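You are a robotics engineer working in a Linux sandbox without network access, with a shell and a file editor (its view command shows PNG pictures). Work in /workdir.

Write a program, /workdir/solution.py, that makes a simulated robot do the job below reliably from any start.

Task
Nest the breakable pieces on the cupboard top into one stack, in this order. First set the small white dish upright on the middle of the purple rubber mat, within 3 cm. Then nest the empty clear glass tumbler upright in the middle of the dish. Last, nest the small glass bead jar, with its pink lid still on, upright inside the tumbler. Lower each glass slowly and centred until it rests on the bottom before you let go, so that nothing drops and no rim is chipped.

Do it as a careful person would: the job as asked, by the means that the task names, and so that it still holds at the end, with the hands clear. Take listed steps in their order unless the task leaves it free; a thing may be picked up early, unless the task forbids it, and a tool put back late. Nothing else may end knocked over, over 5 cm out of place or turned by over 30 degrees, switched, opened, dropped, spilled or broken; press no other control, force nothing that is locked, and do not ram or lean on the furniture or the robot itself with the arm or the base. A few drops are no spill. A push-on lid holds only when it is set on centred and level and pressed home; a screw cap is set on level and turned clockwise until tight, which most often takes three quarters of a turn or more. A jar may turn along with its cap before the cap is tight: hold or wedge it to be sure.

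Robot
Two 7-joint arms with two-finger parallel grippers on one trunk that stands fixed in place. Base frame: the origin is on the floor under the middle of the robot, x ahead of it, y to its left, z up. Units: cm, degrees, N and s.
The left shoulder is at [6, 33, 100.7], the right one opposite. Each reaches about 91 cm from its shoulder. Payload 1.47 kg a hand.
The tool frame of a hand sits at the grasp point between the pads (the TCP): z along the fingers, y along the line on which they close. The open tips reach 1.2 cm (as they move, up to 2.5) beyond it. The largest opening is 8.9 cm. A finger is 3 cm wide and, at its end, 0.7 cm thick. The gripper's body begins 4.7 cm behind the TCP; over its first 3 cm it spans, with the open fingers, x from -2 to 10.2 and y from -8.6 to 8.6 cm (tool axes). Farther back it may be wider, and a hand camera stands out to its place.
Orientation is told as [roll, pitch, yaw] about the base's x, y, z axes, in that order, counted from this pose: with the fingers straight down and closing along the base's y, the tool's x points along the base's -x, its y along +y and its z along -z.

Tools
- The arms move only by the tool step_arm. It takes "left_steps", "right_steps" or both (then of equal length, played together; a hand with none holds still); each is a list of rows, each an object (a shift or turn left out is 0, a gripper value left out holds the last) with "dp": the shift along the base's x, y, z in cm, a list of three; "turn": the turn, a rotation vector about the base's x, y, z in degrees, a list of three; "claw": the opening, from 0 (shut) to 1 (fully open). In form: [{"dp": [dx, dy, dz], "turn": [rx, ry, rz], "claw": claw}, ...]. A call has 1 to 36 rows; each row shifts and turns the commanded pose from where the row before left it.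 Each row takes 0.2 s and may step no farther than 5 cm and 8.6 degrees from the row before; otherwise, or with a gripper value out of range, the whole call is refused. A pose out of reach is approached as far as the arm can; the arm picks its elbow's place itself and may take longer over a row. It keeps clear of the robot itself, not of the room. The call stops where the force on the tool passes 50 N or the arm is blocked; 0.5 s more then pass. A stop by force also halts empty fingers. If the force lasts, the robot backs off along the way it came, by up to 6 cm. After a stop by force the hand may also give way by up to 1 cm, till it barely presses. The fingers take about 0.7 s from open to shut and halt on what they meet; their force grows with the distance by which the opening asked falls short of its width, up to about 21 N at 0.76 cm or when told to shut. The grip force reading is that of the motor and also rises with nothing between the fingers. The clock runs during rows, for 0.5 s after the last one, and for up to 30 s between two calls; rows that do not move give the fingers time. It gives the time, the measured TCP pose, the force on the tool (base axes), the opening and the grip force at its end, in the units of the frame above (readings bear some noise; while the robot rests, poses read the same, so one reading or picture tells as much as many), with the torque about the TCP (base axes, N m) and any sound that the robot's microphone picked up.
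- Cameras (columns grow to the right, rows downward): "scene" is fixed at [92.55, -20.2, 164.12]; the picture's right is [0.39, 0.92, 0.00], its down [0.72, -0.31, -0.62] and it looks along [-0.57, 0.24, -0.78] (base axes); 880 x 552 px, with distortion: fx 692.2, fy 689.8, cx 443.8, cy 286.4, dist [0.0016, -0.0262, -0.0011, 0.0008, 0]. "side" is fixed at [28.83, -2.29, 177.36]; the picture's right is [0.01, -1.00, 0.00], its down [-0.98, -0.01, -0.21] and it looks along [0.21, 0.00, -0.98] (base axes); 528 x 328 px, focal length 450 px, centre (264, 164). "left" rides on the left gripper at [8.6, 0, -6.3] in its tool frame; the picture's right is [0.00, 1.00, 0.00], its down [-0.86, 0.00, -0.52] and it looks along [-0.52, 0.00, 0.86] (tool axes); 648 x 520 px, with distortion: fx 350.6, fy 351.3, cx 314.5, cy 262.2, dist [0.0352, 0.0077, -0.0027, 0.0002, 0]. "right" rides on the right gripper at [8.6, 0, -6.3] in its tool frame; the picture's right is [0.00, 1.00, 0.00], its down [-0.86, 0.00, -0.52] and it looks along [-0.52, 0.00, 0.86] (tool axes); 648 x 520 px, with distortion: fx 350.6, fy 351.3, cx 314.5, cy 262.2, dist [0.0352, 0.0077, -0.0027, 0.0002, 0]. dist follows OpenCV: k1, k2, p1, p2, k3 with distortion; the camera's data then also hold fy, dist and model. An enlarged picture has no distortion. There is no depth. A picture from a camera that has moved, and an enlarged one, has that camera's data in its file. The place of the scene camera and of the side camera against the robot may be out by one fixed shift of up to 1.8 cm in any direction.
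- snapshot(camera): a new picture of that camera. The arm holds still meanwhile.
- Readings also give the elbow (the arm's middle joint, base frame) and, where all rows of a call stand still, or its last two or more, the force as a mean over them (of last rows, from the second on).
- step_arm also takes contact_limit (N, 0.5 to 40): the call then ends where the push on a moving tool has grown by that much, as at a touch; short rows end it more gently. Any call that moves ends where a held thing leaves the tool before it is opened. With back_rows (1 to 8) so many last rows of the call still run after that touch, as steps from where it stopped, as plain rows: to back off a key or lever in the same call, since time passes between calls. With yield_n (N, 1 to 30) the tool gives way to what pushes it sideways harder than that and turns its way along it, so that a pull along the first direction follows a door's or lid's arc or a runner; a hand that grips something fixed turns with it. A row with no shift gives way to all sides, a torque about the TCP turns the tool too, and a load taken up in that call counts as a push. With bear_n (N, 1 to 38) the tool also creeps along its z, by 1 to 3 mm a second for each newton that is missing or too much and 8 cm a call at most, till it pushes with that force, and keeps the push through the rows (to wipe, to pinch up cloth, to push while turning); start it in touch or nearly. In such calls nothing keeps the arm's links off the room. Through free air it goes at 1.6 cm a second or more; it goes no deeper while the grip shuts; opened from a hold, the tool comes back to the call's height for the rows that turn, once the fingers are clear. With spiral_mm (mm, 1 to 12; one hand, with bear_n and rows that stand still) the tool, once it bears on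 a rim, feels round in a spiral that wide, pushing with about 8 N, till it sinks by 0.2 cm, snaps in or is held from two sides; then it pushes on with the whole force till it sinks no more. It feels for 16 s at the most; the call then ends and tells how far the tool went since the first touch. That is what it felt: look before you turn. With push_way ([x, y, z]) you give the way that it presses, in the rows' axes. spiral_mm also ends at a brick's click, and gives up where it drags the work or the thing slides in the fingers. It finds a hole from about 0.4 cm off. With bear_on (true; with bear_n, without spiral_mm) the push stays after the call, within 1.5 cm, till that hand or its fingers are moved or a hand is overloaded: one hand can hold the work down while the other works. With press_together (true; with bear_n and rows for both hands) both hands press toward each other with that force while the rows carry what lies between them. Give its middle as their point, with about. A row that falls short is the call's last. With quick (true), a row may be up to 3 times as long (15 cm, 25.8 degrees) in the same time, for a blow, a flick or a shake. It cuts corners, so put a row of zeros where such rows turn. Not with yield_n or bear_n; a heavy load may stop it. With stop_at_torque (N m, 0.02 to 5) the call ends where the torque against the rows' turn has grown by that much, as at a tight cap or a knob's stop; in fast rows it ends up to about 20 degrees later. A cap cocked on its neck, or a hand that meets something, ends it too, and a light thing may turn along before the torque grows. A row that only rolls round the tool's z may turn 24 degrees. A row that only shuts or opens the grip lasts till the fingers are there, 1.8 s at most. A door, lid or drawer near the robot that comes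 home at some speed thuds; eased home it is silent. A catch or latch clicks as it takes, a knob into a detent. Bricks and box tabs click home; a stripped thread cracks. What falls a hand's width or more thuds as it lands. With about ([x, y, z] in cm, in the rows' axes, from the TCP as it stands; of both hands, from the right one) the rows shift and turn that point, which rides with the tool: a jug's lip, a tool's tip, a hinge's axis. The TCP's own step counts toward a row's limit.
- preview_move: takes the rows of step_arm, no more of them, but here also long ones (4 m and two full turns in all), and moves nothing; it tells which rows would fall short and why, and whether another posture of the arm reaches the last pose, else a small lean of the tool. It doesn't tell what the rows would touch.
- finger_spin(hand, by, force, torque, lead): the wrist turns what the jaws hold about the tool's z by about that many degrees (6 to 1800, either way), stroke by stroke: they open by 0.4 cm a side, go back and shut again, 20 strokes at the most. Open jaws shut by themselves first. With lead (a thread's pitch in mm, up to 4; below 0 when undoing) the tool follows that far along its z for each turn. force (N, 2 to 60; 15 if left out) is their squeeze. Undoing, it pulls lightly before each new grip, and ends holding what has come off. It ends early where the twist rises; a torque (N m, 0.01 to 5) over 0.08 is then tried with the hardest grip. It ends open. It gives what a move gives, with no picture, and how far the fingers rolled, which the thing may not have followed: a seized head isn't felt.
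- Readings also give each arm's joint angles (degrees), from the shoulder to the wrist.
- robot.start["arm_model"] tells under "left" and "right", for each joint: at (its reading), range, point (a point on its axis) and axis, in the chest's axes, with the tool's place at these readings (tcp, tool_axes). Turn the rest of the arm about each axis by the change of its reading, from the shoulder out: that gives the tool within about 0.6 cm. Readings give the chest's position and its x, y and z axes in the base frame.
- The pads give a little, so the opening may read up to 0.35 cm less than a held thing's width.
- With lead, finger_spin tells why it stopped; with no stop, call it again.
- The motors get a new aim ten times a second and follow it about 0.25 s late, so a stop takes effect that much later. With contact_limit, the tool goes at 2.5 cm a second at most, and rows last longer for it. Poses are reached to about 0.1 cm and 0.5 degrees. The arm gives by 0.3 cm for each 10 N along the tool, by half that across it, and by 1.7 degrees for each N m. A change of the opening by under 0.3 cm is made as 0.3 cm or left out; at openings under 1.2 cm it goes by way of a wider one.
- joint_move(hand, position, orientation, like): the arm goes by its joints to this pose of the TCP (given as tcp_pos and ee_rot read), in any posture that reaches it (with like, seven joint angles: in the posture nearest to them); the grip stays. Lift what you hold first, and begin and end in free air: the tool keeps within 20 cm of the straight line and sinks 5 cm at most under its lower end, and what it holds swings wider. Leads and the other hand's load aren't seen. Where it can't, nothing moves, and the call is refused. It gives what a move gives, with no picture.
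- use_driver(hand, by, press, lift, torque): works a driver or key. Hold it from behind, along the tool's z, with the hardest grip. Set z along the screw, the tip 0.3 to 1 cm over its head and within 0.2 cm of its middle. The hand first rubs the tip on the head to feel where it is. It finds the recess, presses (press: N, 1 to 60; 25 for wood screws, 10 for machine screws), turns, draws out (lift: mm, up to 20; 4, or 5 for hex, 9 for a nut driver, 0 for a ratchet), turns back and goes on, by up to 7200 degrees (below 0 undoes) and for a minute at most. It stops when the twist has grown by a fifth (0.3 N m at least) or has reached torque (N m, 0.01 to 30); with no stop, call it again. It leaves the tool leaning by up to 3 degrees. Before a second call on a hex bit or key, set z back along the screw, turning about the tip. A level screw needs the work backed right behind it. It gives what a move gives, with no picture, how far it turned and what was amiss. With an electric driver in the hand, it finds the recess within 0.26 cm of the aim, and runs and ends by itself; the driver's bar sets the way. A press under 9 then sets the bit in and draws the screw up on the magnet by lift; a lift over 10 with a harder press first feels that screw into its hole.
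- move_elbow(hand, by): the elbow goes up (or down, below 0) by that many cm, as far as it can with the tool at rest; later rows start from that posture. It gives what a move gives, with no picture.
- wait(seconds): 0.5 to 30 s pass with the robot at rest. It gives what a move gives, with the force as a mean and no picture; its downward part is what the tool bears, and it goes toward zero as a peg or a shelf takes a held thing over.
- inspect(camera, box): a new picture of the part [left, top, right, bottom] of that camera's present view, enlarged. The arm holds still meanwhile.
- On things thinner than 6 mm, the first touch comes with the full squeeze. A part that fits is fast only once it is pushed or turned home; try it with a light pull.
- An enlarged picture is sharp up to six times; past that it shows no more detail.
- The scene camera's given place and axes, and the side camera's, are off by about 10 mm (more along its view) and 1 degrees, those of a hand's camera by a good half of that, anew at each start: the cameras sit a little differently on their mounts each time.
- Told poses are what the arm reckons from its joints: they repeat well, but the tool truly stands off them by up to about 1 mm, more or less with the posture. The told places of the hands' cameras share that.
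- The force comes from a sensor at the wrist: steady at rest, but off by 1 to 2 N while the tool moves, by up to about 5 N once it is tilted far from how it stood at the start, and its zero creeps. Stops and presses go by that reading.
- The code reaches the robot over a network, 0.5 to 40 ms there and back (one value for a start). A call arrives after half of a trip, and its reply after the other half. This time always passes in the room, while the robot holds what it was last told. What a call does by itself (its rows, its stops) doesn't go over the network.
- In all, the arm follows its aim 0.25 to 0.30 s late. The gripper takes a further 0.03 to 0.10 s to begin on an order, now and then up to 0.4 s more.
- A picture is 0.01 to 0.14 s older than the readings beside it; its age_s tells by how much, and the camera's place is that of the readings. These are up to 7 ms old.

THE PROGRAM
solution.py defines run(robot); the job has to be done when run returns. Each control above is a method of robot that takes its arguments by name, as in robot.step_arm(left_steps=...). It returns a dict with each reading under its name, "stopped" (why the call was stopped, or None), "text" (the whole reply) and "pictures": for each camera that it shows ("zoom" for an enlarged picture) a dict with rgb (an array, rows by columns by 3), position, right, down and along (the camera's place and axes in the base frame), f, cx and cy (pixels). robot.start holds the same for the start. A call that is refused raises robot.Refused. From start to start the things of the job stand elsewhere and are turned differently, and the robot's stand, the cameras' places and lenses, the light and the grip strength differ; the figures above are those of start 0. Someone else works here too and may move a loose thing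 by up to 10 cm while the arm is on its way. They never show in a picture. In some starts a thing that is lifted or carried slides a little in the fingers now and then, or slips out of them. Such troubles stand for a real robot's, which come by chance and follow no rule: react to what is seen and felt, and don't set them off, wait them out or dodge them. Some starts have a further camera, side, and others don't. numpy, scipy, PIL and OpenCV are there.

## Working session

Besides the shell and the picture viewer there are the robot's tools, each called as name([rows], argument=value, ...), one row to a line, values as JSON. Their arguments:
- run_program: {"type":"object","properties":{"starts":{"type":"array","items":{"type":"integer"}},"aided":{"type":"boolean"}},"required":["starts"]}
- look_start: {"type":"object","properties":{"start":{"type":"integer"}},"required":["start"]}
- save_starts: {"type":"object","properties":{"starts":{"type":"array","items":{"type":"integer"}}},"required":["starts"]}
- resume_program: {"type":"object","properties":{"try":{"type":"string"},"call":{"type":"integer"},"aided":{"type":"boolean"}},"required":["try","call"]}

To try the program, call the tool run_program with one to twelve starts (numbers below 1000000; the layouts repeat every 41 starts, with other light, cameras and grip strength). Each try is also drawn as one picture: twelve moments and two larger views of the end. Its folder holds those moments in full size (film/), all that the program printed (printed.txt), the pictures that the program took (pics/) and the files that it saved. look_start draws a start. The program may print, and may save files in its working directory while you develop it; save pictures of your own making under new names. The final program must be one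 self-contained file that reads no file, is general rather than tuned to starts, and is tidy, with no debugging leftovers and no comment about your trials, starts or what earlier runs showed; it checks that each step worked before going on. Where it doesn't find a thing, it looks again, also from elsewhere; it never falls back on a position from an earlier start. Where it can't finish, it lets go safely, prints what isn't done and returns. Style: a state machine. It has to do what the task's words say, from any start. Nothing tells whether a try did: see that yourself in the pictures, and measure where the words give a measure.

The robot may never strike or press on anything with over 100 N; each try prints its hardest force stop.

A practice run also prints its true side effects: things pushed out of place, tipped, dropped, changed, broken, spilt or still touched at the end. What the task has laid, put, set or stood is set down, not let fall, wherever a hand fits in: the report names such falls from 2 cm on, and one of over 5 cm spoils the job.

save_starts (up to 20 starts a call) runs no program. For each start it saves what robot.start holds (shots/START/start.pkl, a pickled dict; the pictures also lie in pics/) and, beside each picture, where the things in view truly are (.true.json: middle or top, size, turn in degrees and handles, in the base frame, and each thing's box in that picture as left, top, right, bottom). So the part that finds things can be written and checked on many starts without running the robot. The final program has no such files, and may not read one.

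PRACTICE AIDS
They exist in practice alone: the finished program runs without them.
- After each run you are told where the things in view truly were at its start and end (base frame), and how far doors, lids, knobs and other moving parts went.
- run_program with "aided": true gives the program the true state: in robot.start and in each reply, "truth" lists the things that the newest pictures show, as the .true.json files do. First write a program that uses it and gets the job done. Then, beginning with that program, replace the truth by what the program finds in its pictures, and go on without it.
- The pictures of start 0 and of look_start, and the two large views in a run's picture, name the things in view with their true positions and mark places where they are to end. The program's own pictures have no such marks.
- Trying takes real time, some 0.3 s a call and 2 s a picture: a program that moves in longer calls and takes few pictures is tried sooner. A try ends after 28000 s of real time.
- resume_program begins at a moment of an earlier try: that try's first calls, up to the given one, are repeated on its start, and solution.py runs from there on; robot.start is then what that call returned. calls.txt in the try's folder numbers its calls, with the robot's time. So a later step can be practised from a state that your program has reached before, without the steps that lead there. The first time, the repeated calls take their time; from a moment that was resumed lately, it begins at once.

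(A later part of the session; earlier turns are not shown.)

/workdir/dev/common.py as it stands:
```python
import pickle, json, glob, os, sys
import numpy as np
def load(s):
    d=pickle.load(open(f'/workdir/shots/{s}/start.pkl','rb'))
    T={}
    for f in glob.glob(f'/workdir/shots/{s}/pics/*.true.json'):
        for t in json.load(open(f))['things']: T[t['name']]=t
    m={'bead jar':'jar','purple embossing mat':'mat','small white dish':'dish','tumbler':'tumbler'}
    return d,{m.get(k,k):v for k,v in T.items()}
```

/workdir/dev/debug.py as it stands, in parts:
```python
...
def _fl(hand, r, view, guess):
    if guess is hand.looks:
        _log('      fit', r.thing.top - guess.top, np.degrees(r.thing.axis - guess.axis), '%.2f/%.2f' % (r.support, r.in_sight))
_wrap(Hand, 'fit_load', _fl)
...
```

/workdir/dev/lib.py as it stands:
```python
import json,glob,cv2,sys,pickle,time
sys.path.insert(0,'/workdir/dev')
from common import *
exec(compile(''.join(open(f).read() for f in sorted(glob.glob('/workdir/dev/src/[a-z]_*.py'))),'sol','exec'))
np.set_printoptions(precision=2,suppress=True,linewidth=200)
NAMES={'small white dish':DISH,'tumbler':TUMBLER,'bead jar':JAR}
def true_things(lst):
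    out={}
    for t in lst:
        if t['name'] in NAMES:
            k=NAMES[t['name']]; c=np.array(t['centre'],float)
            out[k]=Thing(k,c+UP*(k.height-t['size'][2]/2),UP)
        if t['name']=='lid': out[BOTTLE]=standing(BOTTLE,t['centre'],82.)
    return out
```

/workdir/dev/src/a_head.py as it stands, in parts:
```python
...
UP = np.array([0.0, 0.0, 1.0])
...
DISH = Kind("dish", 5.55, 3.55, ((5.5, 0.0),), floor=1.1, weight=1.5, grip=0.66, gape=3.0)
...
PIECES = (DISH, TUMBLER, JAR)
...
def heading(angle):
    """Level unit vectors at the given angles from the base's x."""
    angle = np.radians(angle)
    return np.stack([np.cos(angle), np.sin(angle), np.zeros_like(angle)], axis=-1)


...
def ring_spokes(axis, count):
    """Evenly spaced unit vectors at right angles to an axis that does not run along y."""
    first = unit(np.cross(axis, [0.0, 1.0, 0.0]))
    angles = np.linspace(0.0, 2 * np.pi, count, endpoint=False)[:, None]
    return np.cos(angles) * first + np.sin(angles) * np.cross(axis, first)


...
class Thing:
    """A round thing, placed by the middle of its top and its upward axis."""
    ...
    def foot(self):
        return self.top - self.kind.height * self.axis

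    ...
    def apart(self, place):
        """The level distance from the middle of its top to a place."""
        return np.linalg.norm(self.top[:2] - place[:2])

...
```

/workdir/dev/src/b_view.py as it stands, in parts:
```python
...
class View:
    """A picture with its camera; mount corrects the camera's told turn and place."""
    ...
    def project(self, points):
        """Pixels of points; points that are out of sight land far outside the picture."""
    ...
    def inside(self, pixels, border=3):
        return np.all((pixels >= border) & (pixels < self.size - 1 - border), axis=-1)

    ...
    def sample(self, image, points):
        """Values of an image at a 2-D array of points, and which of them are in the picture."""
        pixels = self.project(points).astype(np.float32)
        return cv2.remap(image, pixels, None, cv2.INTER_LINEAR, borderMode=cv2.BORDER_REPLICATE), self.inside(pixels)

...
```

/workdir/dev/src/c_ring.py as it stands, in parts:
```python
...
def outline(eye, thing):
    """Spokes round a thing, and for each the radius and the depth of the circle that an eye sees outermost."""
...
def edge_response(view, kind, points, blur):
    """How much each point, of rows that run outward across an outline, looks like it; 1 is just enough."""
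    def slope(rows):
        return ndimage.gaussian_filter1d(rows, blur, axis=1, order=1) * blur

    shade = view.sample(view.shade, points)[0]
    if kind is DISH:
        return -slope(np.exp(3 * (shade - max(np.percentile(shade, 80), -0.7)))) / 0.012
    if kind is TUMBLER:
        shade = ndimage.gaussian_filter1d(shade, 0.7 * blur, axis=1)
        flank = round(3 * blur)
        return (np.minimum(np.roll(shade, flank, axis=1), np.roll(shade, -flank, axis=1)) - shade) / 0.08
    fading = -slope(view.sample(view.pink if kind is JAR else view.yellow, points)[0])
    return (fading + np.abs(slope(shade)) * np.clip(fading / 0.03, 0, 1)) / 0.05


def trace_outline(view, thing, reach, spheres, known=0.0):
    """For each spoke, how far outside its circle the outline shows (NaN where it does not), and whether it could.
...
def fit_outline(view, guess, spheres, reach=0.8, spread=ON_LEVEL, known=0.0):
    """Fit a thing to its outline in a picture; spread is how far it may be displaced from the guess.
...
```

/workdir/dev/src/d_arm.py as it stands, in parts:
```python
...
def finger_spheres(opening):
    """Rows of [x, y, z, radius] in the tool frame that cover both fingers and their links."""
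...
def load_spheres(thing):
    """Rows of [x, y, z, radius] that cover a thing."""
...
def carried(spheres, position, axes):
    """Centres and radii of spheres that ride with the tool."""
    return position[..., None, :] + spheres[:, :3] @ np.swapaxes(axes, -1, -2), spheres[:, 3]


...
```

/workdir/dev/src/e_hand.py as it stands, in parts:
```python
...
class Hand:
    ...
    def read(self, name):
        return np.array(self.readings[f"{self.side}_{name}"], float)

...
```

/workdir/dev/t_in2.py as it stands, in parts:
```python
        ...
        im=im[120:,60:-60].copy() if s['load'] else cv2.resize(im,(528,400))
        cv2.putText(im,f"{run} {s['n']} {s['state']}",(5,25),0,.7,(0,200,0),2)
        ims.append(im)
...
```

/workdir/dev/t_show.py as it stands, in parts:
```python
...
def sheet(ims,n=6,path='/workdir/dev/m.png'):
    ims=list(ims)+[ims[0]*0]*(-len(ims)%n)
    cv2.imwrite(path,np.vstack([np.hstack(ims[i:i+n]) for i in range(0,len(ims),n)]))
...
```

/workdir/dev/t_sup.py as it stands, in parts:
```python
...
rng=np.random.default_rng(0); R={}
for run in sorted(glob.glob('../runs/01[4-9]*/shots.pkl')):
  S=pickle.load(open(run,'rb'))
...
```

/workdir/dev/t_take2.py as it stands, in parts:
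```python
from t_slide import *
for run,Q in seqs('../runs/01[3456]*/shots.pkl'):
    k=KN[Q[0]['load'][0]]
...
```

```bash
cd /workdir/runs/017_start78; sed -n 1,120p log.txt | cut -c1-260; grep -l "TRUE" ../017*/log.txt | xargs grep -c TRUE
```

```text
   0.0 #0 orient None
   7.4 #2 calibrate None
  20.2 #12 calibrate None left [ 51.02  -2.81 108.56] az -40 lean 5 [44. 16. -7. 79.  2. 80. 68.]
  37.7 #25 calibrate None right [ 45.04  -0.73 115.1 ] az 34 lean 15 [ 32.  -5.   7.  97.  -1.  73. -42.]
  37.7 #25 choose None right [ 45.04  -0.73 115.1 ] az 34 lean 15 [ 32.  -5.   7.  97.  -1.  73. -42.]
  37.7 #25 survey None right [ 45.04  -0.73 115.1 ] az 34 lean 15 [ 32.  -5.   7.  97.  -1.  73. -42.]
  41.6    #28 seen dish [-0.   -0.23 -0.  ] d52 | tumbler [-0.09 -0.2  -0.  ] d52 | jar [ 0.04 -0.09  0.05] d51 | bottle [ 95.91 -15.65 103.8 ] d44 |
  41.6 #28 choose None right [ 64.84 -14.41 127.82] az 18 lean 35 [20.  8. -3. 69.  1. 67. -1.]
  41.6 #28 reach dish right [ 64.84 -14.41 127.82] az 18 lean 35 [20.  8. -3. 69.  1. 67. -1.]
  53.8 #35 approach dish right [67.94 -7.08 95.23] az -49 lean 22 [ 24.  39.   8.  68. -29.  72.  -0.]
  53.8    #36 seen dish [-0.04 -0.35 -0.  ] d21 |
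  57.0    #38 seen dish [-0.01 -0.39 -0.  ] d17 |
  60.6 #39 grip dish right [ 70.29 -10.12  86.03] az -50 lean 22 [ 21.  45.   7.  73. -30.  61.   0.]
  63.6    !! Setback('the dish does not lie between the fingers as it should')
  63.6 #42 recover dish right [ 70.28 -10.12  86.02] az -50 lean 22 [ 21.  45.   7.  73. -30.  61.   0.]
  69.2 #44 look_again dish right [ 70.27 -10.15  92.03] az -49 lean 22 [ 22.  41.   7.  69. -29.  67.  -2.]
  73.4    #48 seen dish [ 0.02 -0.28 -0.  ] d34 |
  73.4 #48 choose dish right [ 67.46 -15.65 111.17] az 15 lean 15 [  5.  23.  15.  69.  -7.  75. -26.]
  73.4 #48 reach dish right [ 67.46 -15.65 111.17] az 15 lean 15 [  5.  23.  15.  69.  -7.  75. -26.]
  84.9 #55 approach dish left [ 65.13 -11.27  95.31] az -19 lean 22 [ 38.  41.   2.  69. -11.  50. -66.]
  84.9    #56 seen dish [ 0.17 -0.1  -0.  ] d21 | jar [0.38 0.28 0.05] d35 |
  88.0    #58 seen dish [ 0.15 -0.11  0.  ] d17 |
  91.7 #59 grip dish left [ 68.75 -12.37  85.97] az -20 lean 22 [ 36.  55.   2.  59. -11.  45. -67.]
  94.8    !! Setback('the dish does not lie between the fingers as it should')
  94.8 #62 recover dish left [ 68.8  -12.38  86.01] az -21 lean 22 [ 36.  56.   2.  58. -11.  46. -67.]
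 100.4 #64 look_again dish left [ 68.81 -12.41  91.97] az -21 lean 22 [ 36.  53.   3.  53. -10.  54. -68.]
 104.9    #68 seen dish [ 0.24 -0.11 -0.  ] d36 | jar [0.25 0.01 0.05] d38 |
 104.9 #68 choose dish left [ 65.24 -11.02 109.26] az -35 lean 30 [ 39.  32.  -3.  64.   1.  54. -29.]
 104.9 #68 reach dish left [ 65.24 -11.02 109.26] az -35 lean 30 [ 39.  32.  -3.  64.   1.  54. -29.]
 117.5 #75 approach dish right [68.49 -1.29 95.28] az -40 lean 22 [ 30.  45.   7.  58. -28.  73.  -8.]
 117.5    #76 seen dish [ 0.03 -0.3  -0.  ] d21 |
 120.6    #78 seen dish [ 0.1  -0.47 -0.  ] d17 |
 124.3 #79 grip dish right [71.32 -4.07 85.93] az -40 lean 22 [ 26.  51.   6.  63. -29.  61.  -8.]
 127.3    #82 load None top [ 0.   -0.17 -0.1 ] tilt 0.0 true tilt,foot (1, 81.9) foot 82.00 w 0.68
 127.3    #83 TRUE in hand [0.15 4.05 3.89] change [0. 0. 0.] down [ 0.   -0.37  0.93] tilt 1 w 0.68 F [-0.3, -0.1, -1.0] [0.07, 0.01, 0.02]
 130.8       fit [ 0.01 -0.   -0.02] [ 0.   -0.05 -0.02] 0.28/0.41
 130.8    #85 load False top [-0.02 -0.17  0.  ] tilt 0.1 true tilt,foot (1, 85.4) foot 85.50 w 0.68
 130.8 #85 carry dish right [71.29 -4.08 89.41] az -40 lean 22 [ 26.  49.   6.  60. -28.  65.  -9.]
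 134.9 #87 centre dish right [47.09 -0.76 89.41] az -40 lean 22 [ 36.  14.  11. 114. -30.  55.  15.]
 134.9       fit [ 0.36  0.01 -0.21] [-2.31 -0.16 -0.01] 0.31/0.41
 134.9    #88 load True top [0.16 0.17 0.1 ] tilt 2.3 true tilt,foot (1, 85.4) foot 85.70 w 0.68
 134.9    #88 seen
 136.8 #89 lower dish right [46.88 -1.05 89.26] az -46 lean 22 [ 36.  15.  11. 113. -30.  58.  14.]
 136.8       F [-0.2  0.  -1.4] z 89.26 left 3.38 w 0.68 (array([50.9 , -4.3 , 88.95]), 2, 85.2)
 141.8    #92 step_arm STOP stopped in row 8 (right hand): the force on the tool changed by as much as was asked; the commanded pose now lies on the row's line, as far along as the tool got []
 145.3       F [-0.1  0.1 -0.3] z 86.04 left 0.16 w 0.68 (array([50.9 , -4.4 , 85.75]), 2, 82.0)
 147.8       F [-0.2  0.   1.9] z 86.01 left 0.13 w 0.68 (array([50.9 , -4.4 , 85.75]), 1, 82.0)
 148.9 #96 release dish right [46.84 -1.05 86.01] az -45 lean 22 [ 36.  18.  11. 114. -32.  54.  17.]
 154.4 #98 verify dish right [46.85 -1.06 91.86] az -46 lean 22 [ 36.  13.  12. 111. -29.  61.  12.]
 158.7    #102 seen dish [ 0.09 -0.16  0.05] d39 | tumbler [-0.07 -0.05 -0.  ] d35 |
 158.7 #102 choose dish right [ 47.51  -1.65 115.67] az 32 lean 15 [ 28.  -2.   9.  93.  -1.  74. -25.]
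 158.7 #102 reach tumbler right [ 47.51  -1.65 115.67] az 32 lean 15 [ 28.  -2.   9.  93.  -1.  74. -25.]
 168.3 #109 approach tumbler left [61.16  9.74 98.82] az -20 lean 0 [21. 25.  2. 80. -1. 75.  4.]
 168.3    #110 seen dish [ 0.21 -0.04  0.05] d29 | tumbler [ 0.19 -0.   -0.  ] d16 |
 171.5    #112 seen dish [ 0.22 -0.15  0.05] d26 | tumbler [ 0.18  0.02 -0.  ] d13 |
 175.1 #113 grip tumbler left [61.45  9.82 88.91] az 70 lean 0 [21. 29.  2. 90. -1. 60.  3.]
 178.2    #116 load None top [ 0.19  0.03 -0.  ] tilt 0.0 true tilt,foot (0, 82.0) foot 82.00 w 7.92
 178.2    #117 TRUE in hand [-0.31  0.01  2.32] change [-0.  0.  0.] down [-0. -0.  1.] tilt 0 w 7.92 F [0.3, 0.0, -2.9] [0.01, 0.05, -0.01]
 181.7       fit [-0.02 -0.02  0.01] [-0.59 -0.05  0.  ] 0.27/0.29
 181.7    #119 load False top [ 0.24 -0.08  0.03] tilt 0.1 true tilt,foot (0, 85.4) foot 85.43 w 7.92
 181.7 #119 carry tumbler left [61.4   9.8  92.33] az 0 lean 0 [21. 27.  2. 88. -1. 65.  3.]
 188.0 #123 centre tumbler left [51.18 -4.54 94.64] az 0 lean 0 [34. 24.  7. 89. -3. 67. 21.]
 188.0       fit [-0.01 -0.01 -0.01] [-0.08 -0.07 -0.  ] 0.27/0.29
 188.0    #124 load False top [ 0.22 -0.02  0.04] tilt 0.1 true tilt,foot (0, 87.7) foot 87.74 w 7.92
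 188.0    #124 seen dish [ 0.18 -0.03  0.05] d17 |
 189.2 #125 lower tumbler left [51.13 -4.46 94.55] az 0 lean 0 [34. 24.  7. 90. -3. 67. 21.]
 189.2       F [ 0.1  0.  -2.8] z 94.54 left 4.39 w 7.92 (array([50.9 , -4.4 , 96.85]), 0, 87.6)
 195.3    #128 step_arm STOP stopped in row 15 (left hand): the force on the tool changed by as much as was asked; the commanded pose now lies on the row's line, as far along as the tool got []
 200.1       F [ 0.1  0.1 -0.8] z 90.22 left 0.07 w 7.92 (array([50.9 , -4.4 , 92.55]), 0, 83.3)
 202.6       F [2.  1.3 2.2] z 90.21 left 0.06 w 7.92 (array([50.9 , -4.4 , 92.55]), 0, 83.3)
 203.7 #132 release tumbler left [51.14 -4.48 90.21] az -20 lean 0 [34. 26.  7. 94. -4. 61. 22.]
 210.2 #134 verify tumbler left [51.12 -4.5  96.05] az 0 lean 0 [34. 23.  8. 88. -3. 69. 21.]
 213.9    #138 seen dish [ 0.18 -0.09  0.05] d39 | tumbler [ 0.15 -0.   -0.05] d32 |
 213.9 #138 choose tumbler left [ 52.4    0.07 115.62] az -39 lean 15 [30.  8.  6. 81.  0. 76. 26.]
 213.9 #138 reach jar left [ 52.4    0.07 115.62] az -39 lean 15 [30.  8.  6. 81.  0. 76. 26.]
 225.4 #145 approach jar right [79.27 -5.64 97.73] az 40 lean 60 [ 14.  38.  10.  82.  78.  13. -92.]
 225.4    #146 seen jar [ 0.03 -0.23  0.05] d19 |
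 228.3    #148 seen jar [ 0.03 -0.24  0.05] d16 |
 232.0 #149 grip jar right [85.6  -0.34 92.86] az 40 lean 60 [ 22.  61.   2.  54.  64.  16. -74.]
 235.4    #152 load None top [-0.09 -0.11 -0.05] tilt 0.0 true tilt,foot (0, 82.0) foot 82.00 w 5.04
 235.4    #153 TRUE in hand [-4.77  0.    4.03] change [-0.  0.  0.] down [-0.87  0.    0.5 ] tilt 1 w 5.04 F [-0.4, 0.2, -1.2] [-0.03, 0.0, -0.06]
 238.9       fit [ 0.04 -0.02 -0.05] [0.03 0.03 0.04] 0.84/0.85
 238.9    #155 load False top [-0.12 -0.1  -0.07] tilt 0.1 true tilt,foot (1, 85.4) foot 85.38 w 5.04
 238.9 #155 carry jar right [85.65 -0.31 96.25] az 40 lean 60 [ 23.  58.  -1.  54.  61.  18. -68.]
 250.0 #159 centre jar right [ 50.32  -4.99 105.38] az 40 lean 60 [  24.  -14.   15.  134.  108.    3. -105.]
 250.0       fit [ 0.05 -0.02 -0.02] [0.08 0.05 0.13] 0.84/0.85
 250.0    #160 load False top [-0.05 -0.18 -0.04] tilt 0.1 true tilt,foot (1, 94.5) foot 94.51 w 5.04
 250.0    #160 seen
 250.0 #160 seek_base jar right [ 50.32  -4.99 105.38] az 40 lean 60 [  24.  -14.   15.  134.  108.    3. -105.]
 255.8    #165 seen dish [-0.15 -0.19  0.05] d33 | tumbler [-0.11 -0.16 -0.05] d27 |
 255.8 #165 carry jar right [ 38.33   0.12 105.28] az 10 lean 60 [ -3.   1.  80. 129. 102. -56. -60.]
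 261.2 #169 centre jar right [ 49.83  -4.52 105.41] az -1 lean 60 [ -0.  17.  66. 119.  90. -63. -63.]
 261.2       fit [ 0.04 -0.04 -0.  ] [0.01 0.07 0.02] 0.85/0.86
 261.2    #170 load False top [-0.22 -0.03 -0.  ] tilt 0.4 true tilt,foot (1, 94.5) foot 94.55 w 5.04
 261.2    #170 seen
 262.4 #171 lower jar right [ 49.87  -4.6  105.4 ] az -1 lean 60 [ -1.  17.  66. 119.  91. -63. -64.]
 262.4       F [-0.5  0.3 -0.9] z 105.39 left 10.07 w 5.04 (array([ 51. ,  -4.6, 104.2]), 0, 94.5)
 275.1    #175 step_arm STOP stopped in row 11 (right hand): the force on the tool changed by as much as was asked; the commanded pose now lies on the row's line, as far along as the tool got []
 279.1       F [-0.3  0.3  0.3] z 95.33 left 0.01 w 5.04 (array([51. , -4.6, 94.2]), 0, 84.5)
 281.6       F [-0.2  0.4  3. ] z 95.31 left -0.01 w 5.04 (array([51. , -4.6, 94.2]), 0, 84.5)
 282.7 #179 release jar right [49.89 -4.56 95.31] az -1 lean 60 [  7.  30.  58. 128.  74. -70. -45.]
 288.4 #181 verify jar right [ 49.84  -4.6  101.21] az -1 lean 60 [  4.  21.  62. 124.  84. -65. -55.]
 296.6    #187 seen dish [ 0.02 -0.16  0.05] d39 | tumbler [-0.02 -0.15 -0.05] d32 | jar [ 0.03 -0.21 -0.1 ] d30 |
 296.6 #187 choose jar right [ 43.3   -9.22 114.57] az 33 lean 30 [ -46.   25.  109.   91.  141.  -71. -149.]
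 296.6 #187 finish jar right [ 43.3   -9.22 114.57] az 33 lean 30 [ -46.   25.  109.   91.  141.  -71. -149.]
 302.4 end; real 410 s wall (np.float64(45.0), np.float64(64.68098002548292)) [array([ 0.01, -0.  ,  0.  ,  0.32, -0.58,  0.14]), array([ 0.01,  0.  , -0.01,  0.1 ,  0.34,  0.4 ])]
../017_start47/log.txt:3
../017_start49/log.txt:3
../017_start58/log.txt:3
../017_start62/log.txt:3
../017_start70/log.txt:3
../017_start74/log.txt:3
../017_start75/log.txt:3
../017_start78/log.txt:3
```

View /workdir/runs/017_start78/film.png

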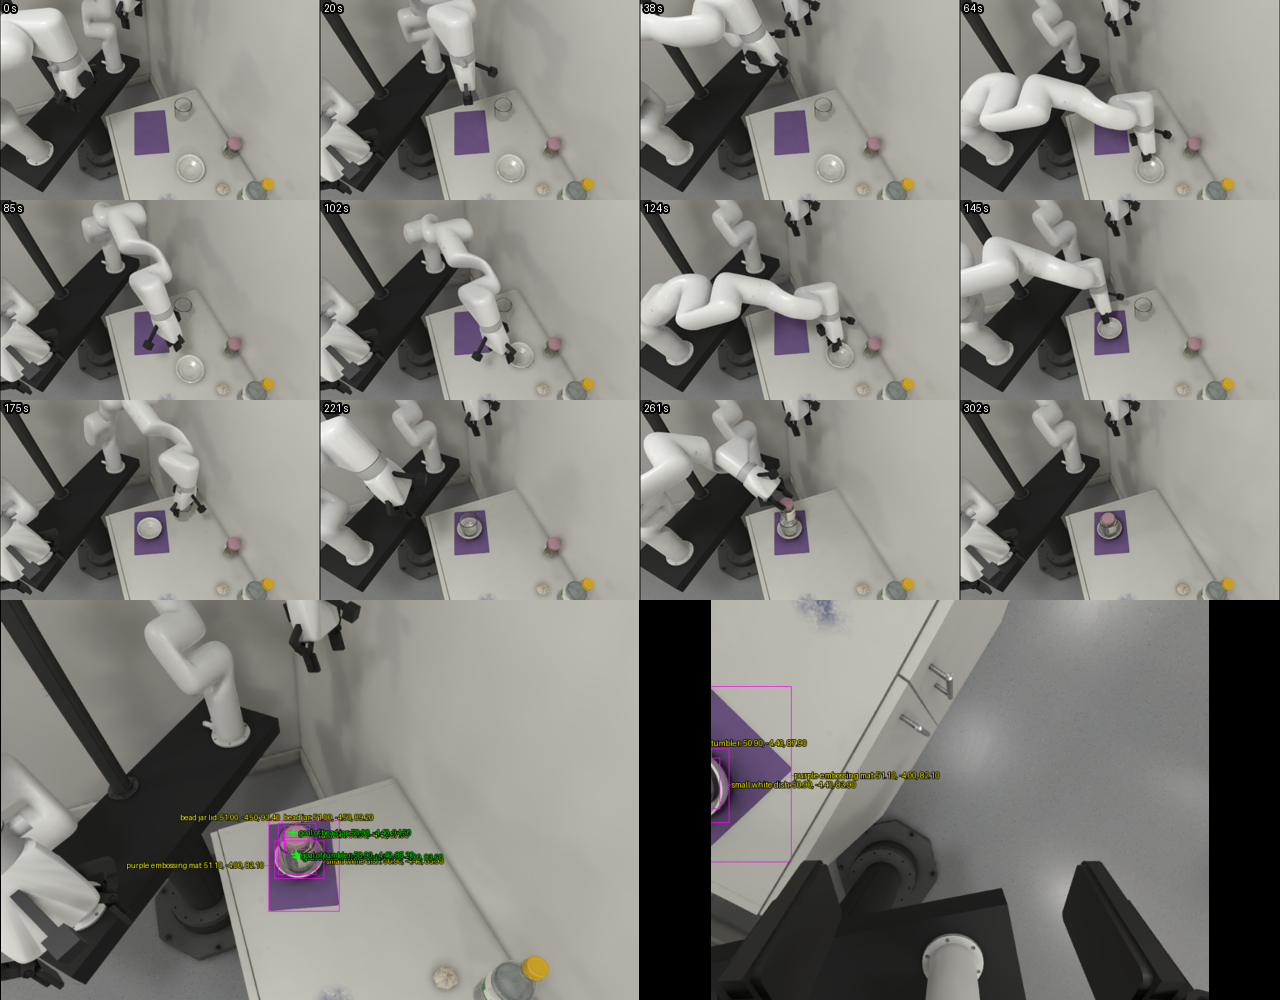

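```bash
cd /workdir/dev; cat t_show.py; cat > t_in3.py <<'E'
from t_show import *
KN={x.name:x for x in PIECES}
ims=[]; k=KN[sys.argv[1]]
for arg in sys.argv[2:]:
    run,ns=arg.split(':'); S=pickle.load(open('../runs/'+run+'/shots.pkl','rb')); T={}
    for s in S:
        T.update(true_things(s['truth'] or []))
        if str(s['n']) not in ns.split(','): continue
        v=View(s['pic'],s['mount']); im=s['pic']['rgb'][:,:,::-1].copy()
        sp=carried(finger_spheres(s['opening']),*s['pose'])
        f=fit_outline(v,T[k],sp); tr,ins=trace_outline(v,f.thing,.25,sp)
        spk,r,d=outline(v.position,f.thing)
        raw=im.copy()
        for q,ok in zip(v.project(f.thing.top+(r+np.nan_to_num(tr))[:,None]*spk-d[:,None]*f.thing.axis),np.isfinite(tr)): cv2.circle(im,tuple(np.round(q).astype(int)),1,(0,0,255) if ok else (255,0,0),-1)
        print(run,s['n'],s['state'],f.thing.top-T[k].top,'%.2f/%.2f'%(f.support,f.in_sight),s['opening'])
        cv2.putText(im,f"{run} {s['n']} {s['state']}",(5,25),0,.7,(0,200,0),2)
        ims.append(im)
sheet(ims,3)
E
python t_in3.py dish 017_start78:38,42,62,82,85,88
```

```text
from lib import *
def tile(v,th,f=None,marks=None,size=300,margin=1.6):
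    c=v.project(th.top); r=th.kind.ring*margin/v.pixel_size(th.top)
    M=np.array([[size/2/r,0,size/2-c[0]*size/2/r],[0,size/2/r,size/2-c[1]*size/2/r]])
    im=cv2.warpAffine(v.picture['rgb'][:,:,::-1].copy(),M,(size,size),flags=cv2.INTER_CUBIC)
    def dots(P,col):
        for q in v.project(P)@M[:,:2].T+M[:,2]:
            if np.abs(q).max()<3000: cv2.circle(im,tuple(np.round(q).astype(int)),1,col,-1)
    if f is not None: dots(f.top+f.kind.ring*ring_spokes(f.axis,24),(0,200,0))
    if marks is not None: dots(marks,(0,0,255))
    return im
def sheet(ims,n=6,path='/workdir/dev/m.png'):
    ims=list(ims)+[ims[0]*0]*(-len(ims)%n)
    cv2.imwrite(path,np.vstack([np.hstack(ims[i:i+n]) for i in range(0,len(ims),n)]))
if __name__=='__main__':
    ims=[]
    for s in (6,17,21,29,31):
        out,pics,wall=pickle.load(open(f'/workdir/runs/008_start{s}/survey.pkl','rb'))
        for side in('left','right'):
            P=[o for o in out if o[0]==side]
            mount,mat,mis=fit_mount([o[2] for o in P if o[1]!='d'],find_mat(View(P[0][2])))
            L=[o for o in P if DISH in true_things(o[3])]
            o=min(L,key=lambda o:np.linalg.norm(o[2]['position']-true_things(o[3])[DISH].top))
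            v=View(o[2],mount); g=standing(DISH,true_things(o[3])[DISH].top,82.)
            rays,sight,marked=ring_marks(v,g,.5,NO_SPHERES)
            ims.append(tile(v,g,g,(v.position+rays)[marked]))
    for n in('d1','d2','d3','d4','d5'):
        o=pickle.load(open(f'/workdir/runs/006_start32/{n}.pkl','rb')); v=View(o['pic']); 
        T=o['truth']; T=T if isinstance(T,list) else list(T.values())
        g=true_things(T)[DISH]; ims.append(tile(v,g))
    sheet(ims,5)
017_start78 38 approach [-0.01 -0.39 -0.  ] 0.49/0.94 2.95
017_start78 42 grip [-0.05 -0.28 -0.  ] 0.31/0.84 0.68
017_start78 62 grip [0.61 0.24 0.  ] 0.27/0.48 0.0
017_start78 82 grip [-0.08 -0.34  0.  ] 0.27/0.84 0.68
017_start78 85 grip [ 0.22 -0.72 -0.  ] 0.31/0.79 0.68
017_start78 88 centre [ 0.48 -0.41 -0.  ] 0.31/0.81 0.68
```

View /workdir/dev/m.png

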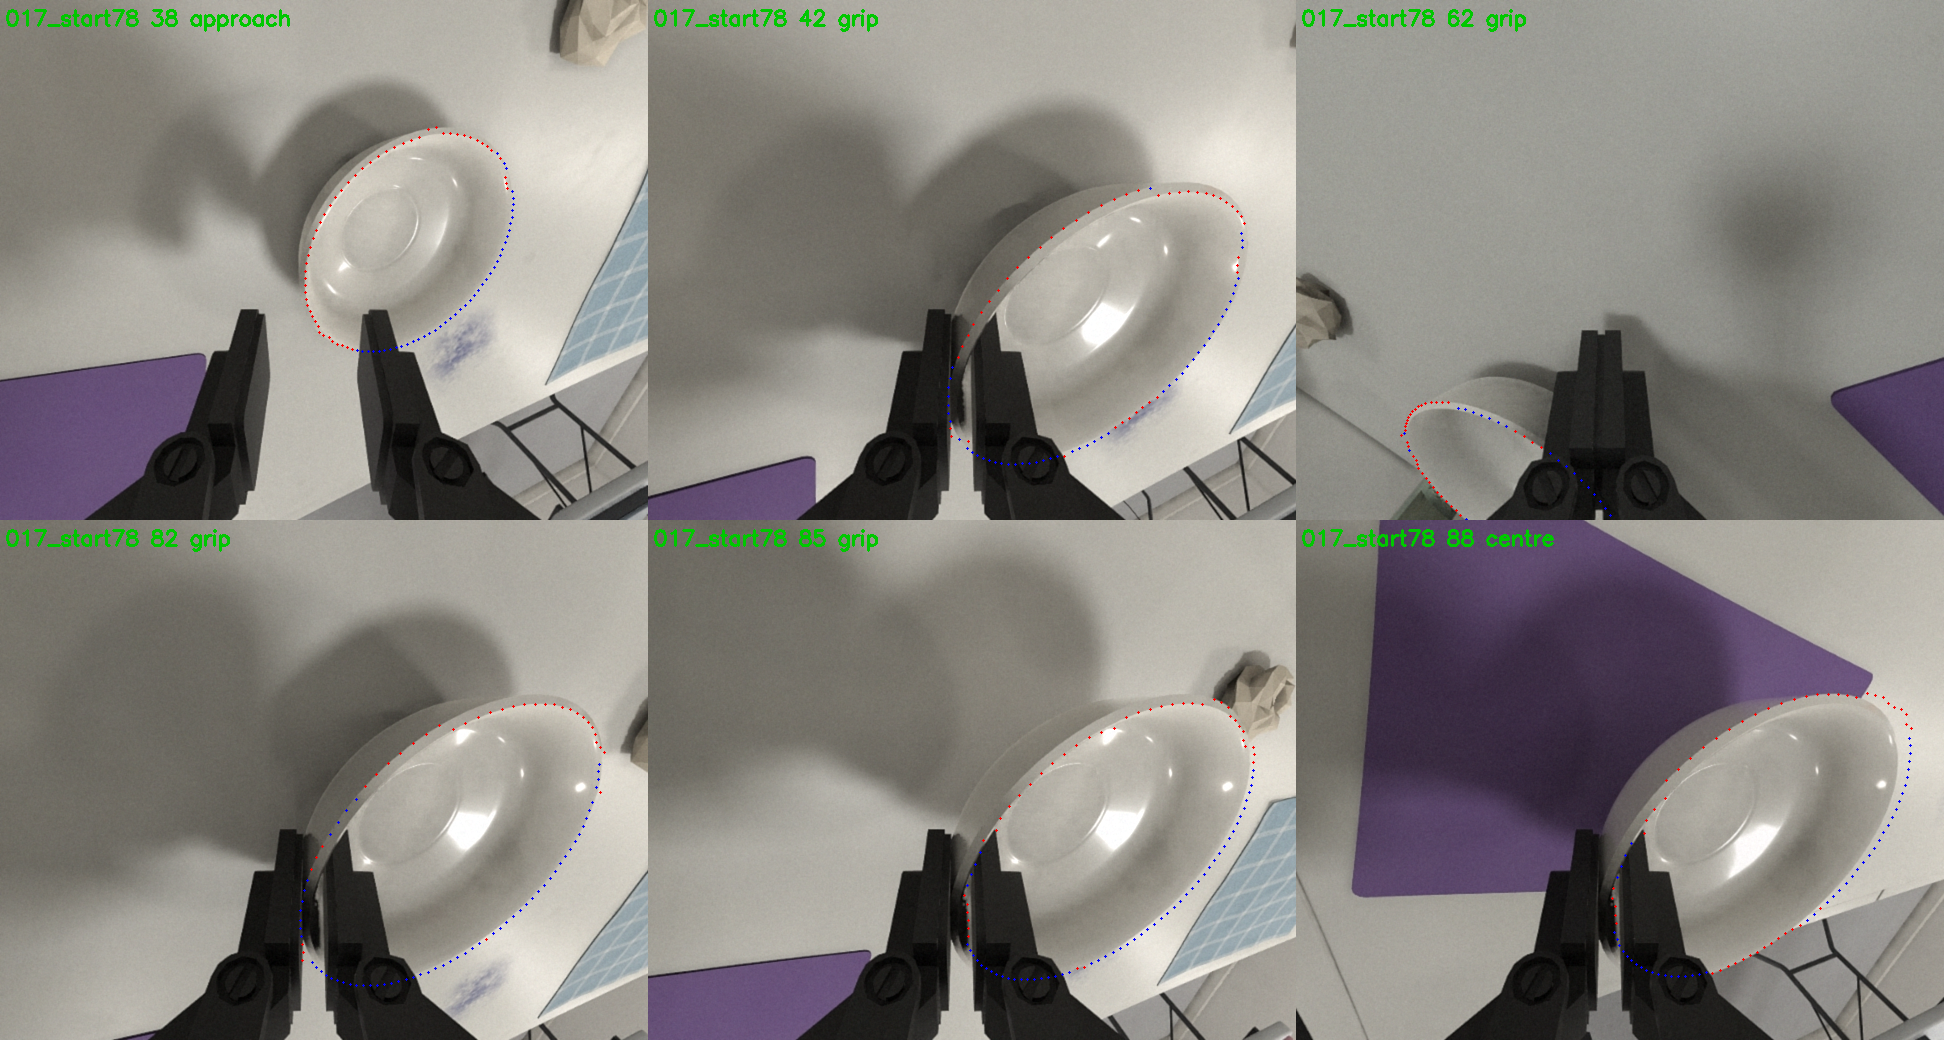

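```bash
cd /workdir/dev; cat t_sup.py; cat > t_dish.py <<'E'
from t_show import *
def dishshots(pat='../runs/01[4-9]*/shots.pkl'):
    for run in sorted(glob.glob(pat)):
        if '016_' in run: continue
        S=pickle.load(open(run,'rb'))
        if len(S)>60: S=S[:25]
        for s in S:
            T=true_things(s['truth'] or [])
            if DISH in T and not (s['load'] and s['load'][0]=='dish' and T[DISH].foot[2]>82.5):
                v=View(s['pic'],s['mount'])
                if v.inside(v.project(T[DISH].rim)).mean()>.7: yield run[8:-10],s,v,T
if __name__=='__main__':
    ims=[]
    for run,s,v,T in dishshots():
        if s['state']!='approach' or T[DISH].foot[2]>82.08 or np.linalg.norm(v.position-T[DISH].top)>19: continue
        th=fit_outline(v,T[DISH],(np.zeros((0,3)),np.zeros(0))).thing; th=T[DISH] if th.apart(T[DISH].top)>.3 else th
        sp=ring_spokes(UP,360); r=np.arange(4.4,6.4,.025)
        P=th.top+r[:,None,None]*sp[None]
        im=v.sample(v.shade,P)[0]; im=np.clip((im-np.percentile(im,60))*250+150,0,255).astype(np.uint8); im=cv2.cvtColor(im,cv2.COLOR_GRAY2BGR)
        im[44,::6]=(0,0,255); im=cv2.resize(im,(600,100)); cv2.putText(im,f"{run} {s['n']}",(5,95),0,.4,(0,200,0),1); ims.append(im)
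    sheet(ims,3)
E
python t_dish.py
```

```text
from t_show import *
rng=np.random.default_rng(0); R={}
for run in sorted(glob.glob('../runs/01[4-9]*/shots.pkl')):
  S=pickle.load(open(run,'rb'))
  for s in S:
    v=View(s['pic'],s['mount']); T=true_things(s['truth'] or [])
    sp=finger_spheres(s['opening']); T.pop(BOTTLE,None)
    if s['load']:
        k={x.name:x for x in PIECES}[s['load'][0]]; sp=np.vstack([sp,load_spheres(Thing(k,*s['load'][1:]))]); T.pop(k,None)
    for k,th in T.items():
        g=Thing(k,th.top+[*rng.normal(0,.15,2),0],UP); sph=carried(sp,*s['pose'])
        f=fit_outline(v,g,sph); d=np.linalg.norm(v.position-th.top)
        if f.in_sight<.28: continue
        # false fit: the thing is really 1.5..6 cm elsewhere
        g=Thing(k,th.top+rng.uniform(1.5,7)*heading(rng.uniform(0,360)),UP); w=fit_outline(v,g,sph)
        R.setdefault((k.name,'near' if d<25 else 'mid' if d<42 else 'far'),[]).append((f.support,f.in_sight,f.thing.apart(th.top),f.sure,w.support*(w.thing.apart(th.top)>.5),w.sure*(w.thing.apart(th.top)>.5)))
        if not f.sure and f.in_sight>.4 or f.sure and f.thing.apart(th.top)>.3 and d<42 or w.sure and w.thing.apart(th.top)>.5: print(run[8:-10],s['n'],s['state'],k.name,'%.2f/%.2f e%.2f d%.0f wrong %.2f/%.2f e%.1f'%(f.support,f.in_sight,f.thing.apart(th.top),d,w.support,w.in_sight,w.thing.apart(th.top)))
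for k,r in sorted(R.items()):
    r=np.array(r,float); q=r[:,0]/r[:,1]; print(k,len(r),'ratio',np.percentile(q,[0,5,50]),'err',np.percentile(r[r[:,3]>0,2],[50,90,100]),'wrong sup',np.percentile(r[:,4],[50,90,100]))
```

View /workdir/dev/m.png

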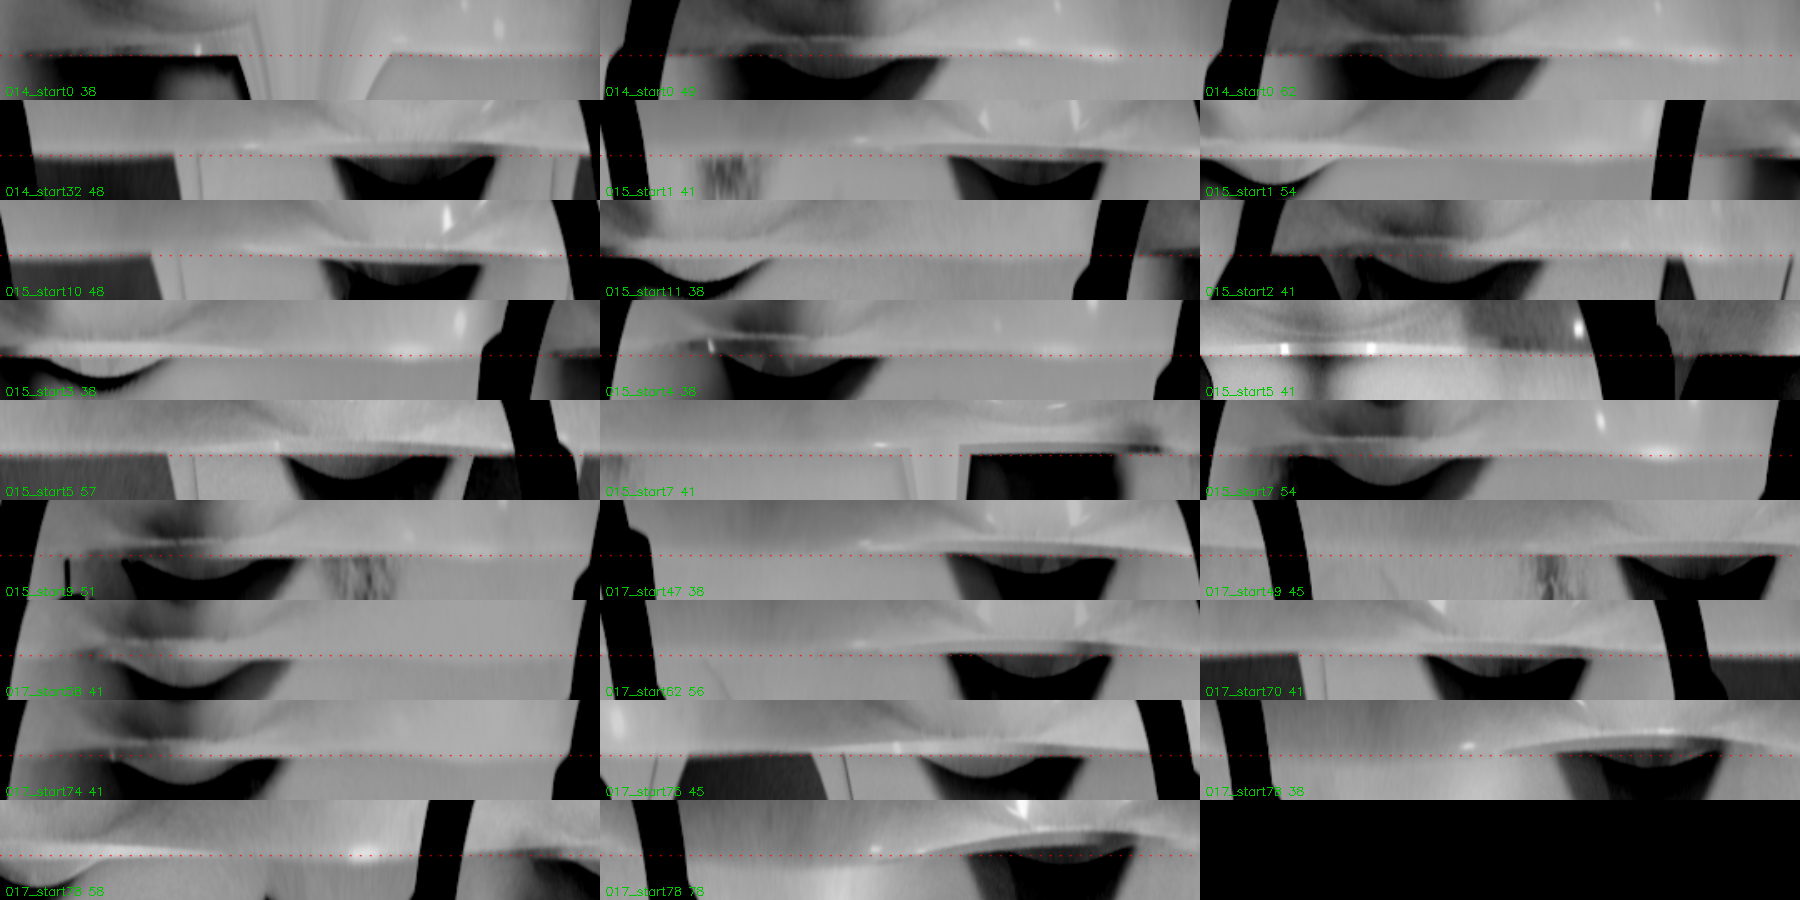

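```bash
cd /workdir/dev; cat > t_dish2.py <<'E'
from t_dish import *
import lib
old=lib.edge_response
def mk(w):
    def f(view,kind,points,blur):
        r=old(view,kind,points,blur)
        return np.where(r.max(axis=1,keepdims=True)>1,r,-w*r) if kind is DISH else r
    return f
D=[]
for run,s,v,T in dishshots():
    sp=finger_spheres(s['opening'])
    if s['load'] and s['load'][0]!='dish':
        k={x.name:x for x in PIECES}[s['load'][0]]; sp=np.vstack([sp,load_spheres(Thing(k,*s['load'][1:]))])
    D.append((run,s,v,T[DISH],carried(sp,*s['pose'])))
print(len(D))
for w in (0,.5,1):
    lib.edge_response=mk(w); rng=np.random.default_rng(0); R={}
    for run,s,v,th,sph in D:
        g=Thing(DISH,th.top+[*rng.normal(0,.15,2),0],UP); f=fit_outline(v,g,sph); d=np.linalg.norm(v.position-th.top)
        if f.in_sight<.35: continue
        W=[fit_outline(v,Thing(DISH,th.top+rng.uniform(1.5,7)*heading(rng.uniform(0,360)),UP),sph) for _ in range(2)]
        R.setdefault(('mat' if th.foot[2]>82.08 else 'top','near' if d<25 else 'mid' if d<42 else 'far'),[]).append((f.support/f.in_sight,f.thing.apart(th.top),max(x.support*(x.thing.apart(th.top)>.5) for x in W)))
        if run=='017_start78' and s['n']<83: print('   ',s['n'],'%.2f/%.2f e%.2f'%(f.support,f.in_sight,f.thing.apart(th.top)))
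    print('w',w)
    for k,r in sorted(R.items()):
        r=np.array(r); print(k,len(r),'ratio',np.percentile(r[:,0],[0,5,50]),'err',np.percentile(r[:,1],[50,90,100]),'wrong',np.percentile(r[:,2],[50,90,100]))
E
timeout 570 python t_dish2.py
```

```text
287
    28 1.00/1.00 e0.23
    36 0.51/1.00 e0.36
    38 0.49/0.94 e0.39
    42 0.30/0.84 e0.29
    48 1.00/1.00 e0.28
    56 0.91/1.00 e0.20
    58 0.73/0.94 e0.18
    68 1.00/1.00 e0.26
    76 0.51/1.00 e0.30
    78 0.53/0.93 e0.48
    82 0.31/0.82 e0.62
w 0
('mat', 'far') 7 ratio [0.78 0.78 0.95] err [0.12 0.13 0.13] wrong [0.11 0.17 0.18]
('mat', 'mid') 105 ratio [0.59 0.72 0.91] err [0.12 0.2  0.33] wrong [0.14 0.19 0.35]
('mat', 'near') 27 ratio [0.36 0.41 1.  ] err [0.1  0.29 0.62] wrong [0.1  0.15 0.27]
('top', 'far') 35 ratio [0.52 0.58 0.78] err [0.13 0.28 0.47] wrong [0.17 0.21 0.27]
('top', 'mid') 8 ratio [0.81 0.81 0.98] err [0.14 0.27 0.28] wrong [0.15 0.23 0.24]
('top', 'near') 69 ratio [0.42 0.5  0.78] err [0.12 0.27 1.08] wrong [0.14 0.22 0.23]
    28 1.00/1.00 e0.23
    36 0.64/1.00 e0.13
    38 0.78/0.94 e0.30
    42 0.42/0.83 e0.32
    48 1.00/1.00 e0.28
    56 0.91/1.00 e0.20
    58 0.73/0.94 e0.18
    68 1.00/1.00 e0.26
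    76 0.70/1.00 e0.25
    78 0.74/0.93 e0.39
    82 0.59/0.84 e0.20
w 0.5
('mat', 'far') 7 ratio [0.78 0.78 0.95] err [0.12 0.13 0.14] wrong [0.14 0.19 0.21]
('mat', 'mid') 105 ratio [0.59 0.73 0.91] err [0.12 0.2  0.33] wrong [0.17 0.24 0.35]
('mat', 'near') 27 ratio [0.5  0.65 1.  ] err [0.1  0.26 0.34] wrong [0.14 0.2  0.27]
('top', 'far') 35 ratio [0.54 0.59 0.82] err [0.12 0.29 0.47] wrong [0.19 0.27 0.39]
('top', 'mid') 8 ratio [0.8  0.8  0.98] err [0.14 0.27 0.28] wrong [0.18 0.25 0.29]
('top', 'near') 69 ratio [0.56 0.59 0.8 ] err [0.13 0.26 1.08] wrong [0.16 0.23 0.31]
    28 1.00/1.00 e0.23
    36 0.67/1.00 e0.12
    38 0.78/0.94 e0.30
    42 0.49/0.83 e0.32
    48 1.00/1.00 e0.28
    56 0.91/1.00 e0.20
    58 0.73/0.94 e0.18
    68 1.00/1.00 e0.26
    76 0.70/1.00 e0.24
    78 0.76/0.93 e0.39
    82 0.59/0.84 e0.20
w 1
('mat', 'far') 7 ratio [0.78 0.78 0.95] err [0.12 0.13 0.14] wrong [0.18 0.22 0.24]
('mat', 'mid') 105 ratio [0.59 0.73 0.91] err [0.12 0.2  0.33] wrong [0.19 0.25 0.42]
('mat', 'near') 27 ratio [0.59 0.66 1.  ] err [0.1  0.26 0.34] wrong [0.16 0.23 0.29]
('top', 'far') 35 ratio [0.54 0.59 0.82] err [0.12 0.29 0.47] wrong [0.21 0.29 0.39]
('top', 'mid') 8 ratio [0.8  0.8  0.98] err [0.14 0.27 0.28] wrong [0.22 0.29 0.3 ]
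('top', 'near') 69 ratio [0.51 0.63 0.8 ] err [0.13 0.26 1.09] wrong [0.2  0.27 0.32]
```

```bash
cd /workdir/dev; python - <<'E'
def sub(p,a,b):
    s=open(p).read(); assert s.count(a)==1,(p,a,s.count(a)); open(p,'w').write(s.replace(a,b))
sub('src/c_ring.py','''        return -slope(np.exp(3 * (shade - max(np.percentile(shade, 80), -0.7)))) / 0.012
''','''        darkening = -slope(np.exp(3 * (shade - max(np.percentile(shade, 80), -0.7)))) / 0.012
        return np.where(darkening.max(axis=1, keepdims=True) > 1.0, darkening, -0.5 * darkening)   # a glare may lie behind it
''')
s=open('t_sup.py').read().replace("  S=pickle.load(open(run,'rb'))\n","  if '016_' in run: continue\n  S=pickle.load(open(run,'rb'))\n  if len(S)>60: S=S[:25]\n"); open('t_sup.py','w').write(s)
E
timeout 570 python t_sup.py
```

```text
014_start32 209 approach tumbler 0.35/0.67 e0.30 d30 wrong 0.00/0.34 e3.1
015_start10 80 approach dish 0.48/0.67 e0.33 d37 wrong 0.15/0.70 e4.2
015_start10 82 approach dish 0.25/0.51 e0.18 d35 wrong 0.12/0.59 e6.1
015_start10 82 approach tumbler 0.93/1.00 e0.33 d13 wrong 0.09/0.93 e3.1
015_start10 82 approach jar 0.44/0.62 e0.34 d20 wrong 0.07/0.74 e4.3
015_start10 94 centre dish 0.57/0.57 e0.34 d18 wrong 0.14/0.53 e2.1
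015_start10 120 approach jar 0.99/1.00 e0.30 d15 wrong 0.00/0.89 e6.4
015_start10 127 grip tumbler 0.21/0.62 e0.16 d21 wrong 0.00/0.38 e6.0
015_start4 2039 approach tumbler 0.47/0.88 e0.34 d28 wrong 0.00/0.82 e6.8
015_start4 2048 grip dish 0.49/0.59 e0.33 d29 wrong 0.11/0.65 e1.3
015_start9 38 survey dish 0.47/0.49 e0.10 d70 wrong 0.48/0.74 e3.5
017_start47 106 approach jar 0.98/1.00 e0.39 d20 wrong 0.00/1.00 e3.0
017_start47 108 approach jar 0.96/1.00 e0.36 d16 wrong 0.00/0.88 e6.4
017_start47 112 grip jar 0.95/0.95 e0.31 d12 wrong 0.00/0.40 e3.4
017_start49 83 grip tumbler 0.27/0.47 e0.56 d10 wrong 0.00/0.00 e6.6
017_start62 41 approach dish 0.72/1.00 e1.08 d21 wrong 0.18/0.92 e4.0
017_start62 94 grip tumbler 0.24/0.46 e0.47 d9 wrong 0.16/0.61 e1.2
017_start75 83 grip tumbler 0.25/0.46 e0.58 d10 wrong 0.00/0.26 e4.5
017_start78 42 grip dish 0.44/0.83 e0.31 d13 wrong 0.17/0.62 e4.8
017_start78 62 grip dish 0.27/0.48 e0.66 d19 wrong 0.21/0.70 e5.6
017_start78 78 approach dish 0.74/0.93 e0.39 d17 wrong 0.20/1.00 e4.7
('dish', 'far') 43 ratio [0.54 0.61 0.85] err [0.12 0.26 0.47] wrong sup [0.16 0.23 0.48]
('dish', 'mid') 143 ratio [0.39 0.72 0.91] err [0.13 0.22 0.33] wrong sup [0.12 0.21 0.27]
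('dish', 'near') 88 ratio [0.53 0.59 0.84] err [0.11 0.27 1.08] wrong sup [0.11 0.2  0.27]
('jar', 'far') 45 ratio [0.86 0.91 0.99] err [0.13 0.26 0.35] wrong sup [0.   0.   0.19]
('jar', 'mid') 44 ratio [0.44 0.78 0.96] err [0.13 0.24 0.29] wrong sup [0.   0.   0.12]
('jar', 'near') 55 ratio [0.7 0.9 1. ] err [0.12 0.29 0.39] wrong sup [0.   0.   0.25]
('tumbler', 'far') 38 ratio [0.87 0.93 1.  ] err [0.14 0.29 0.52] wrong sup [0.   0.   0.12]
('tumbler', 'mid') 72 ratio [0.53 0.71 0.94] err [0.12 0.23 0.34] wrong sup [0.   0.12 0.24]
('tumbler', 'near') 74 ratio [0.33 0.56 0.99] err [0.13 0.23 0.33] wrong sup [0.   0.1  0.24]
```

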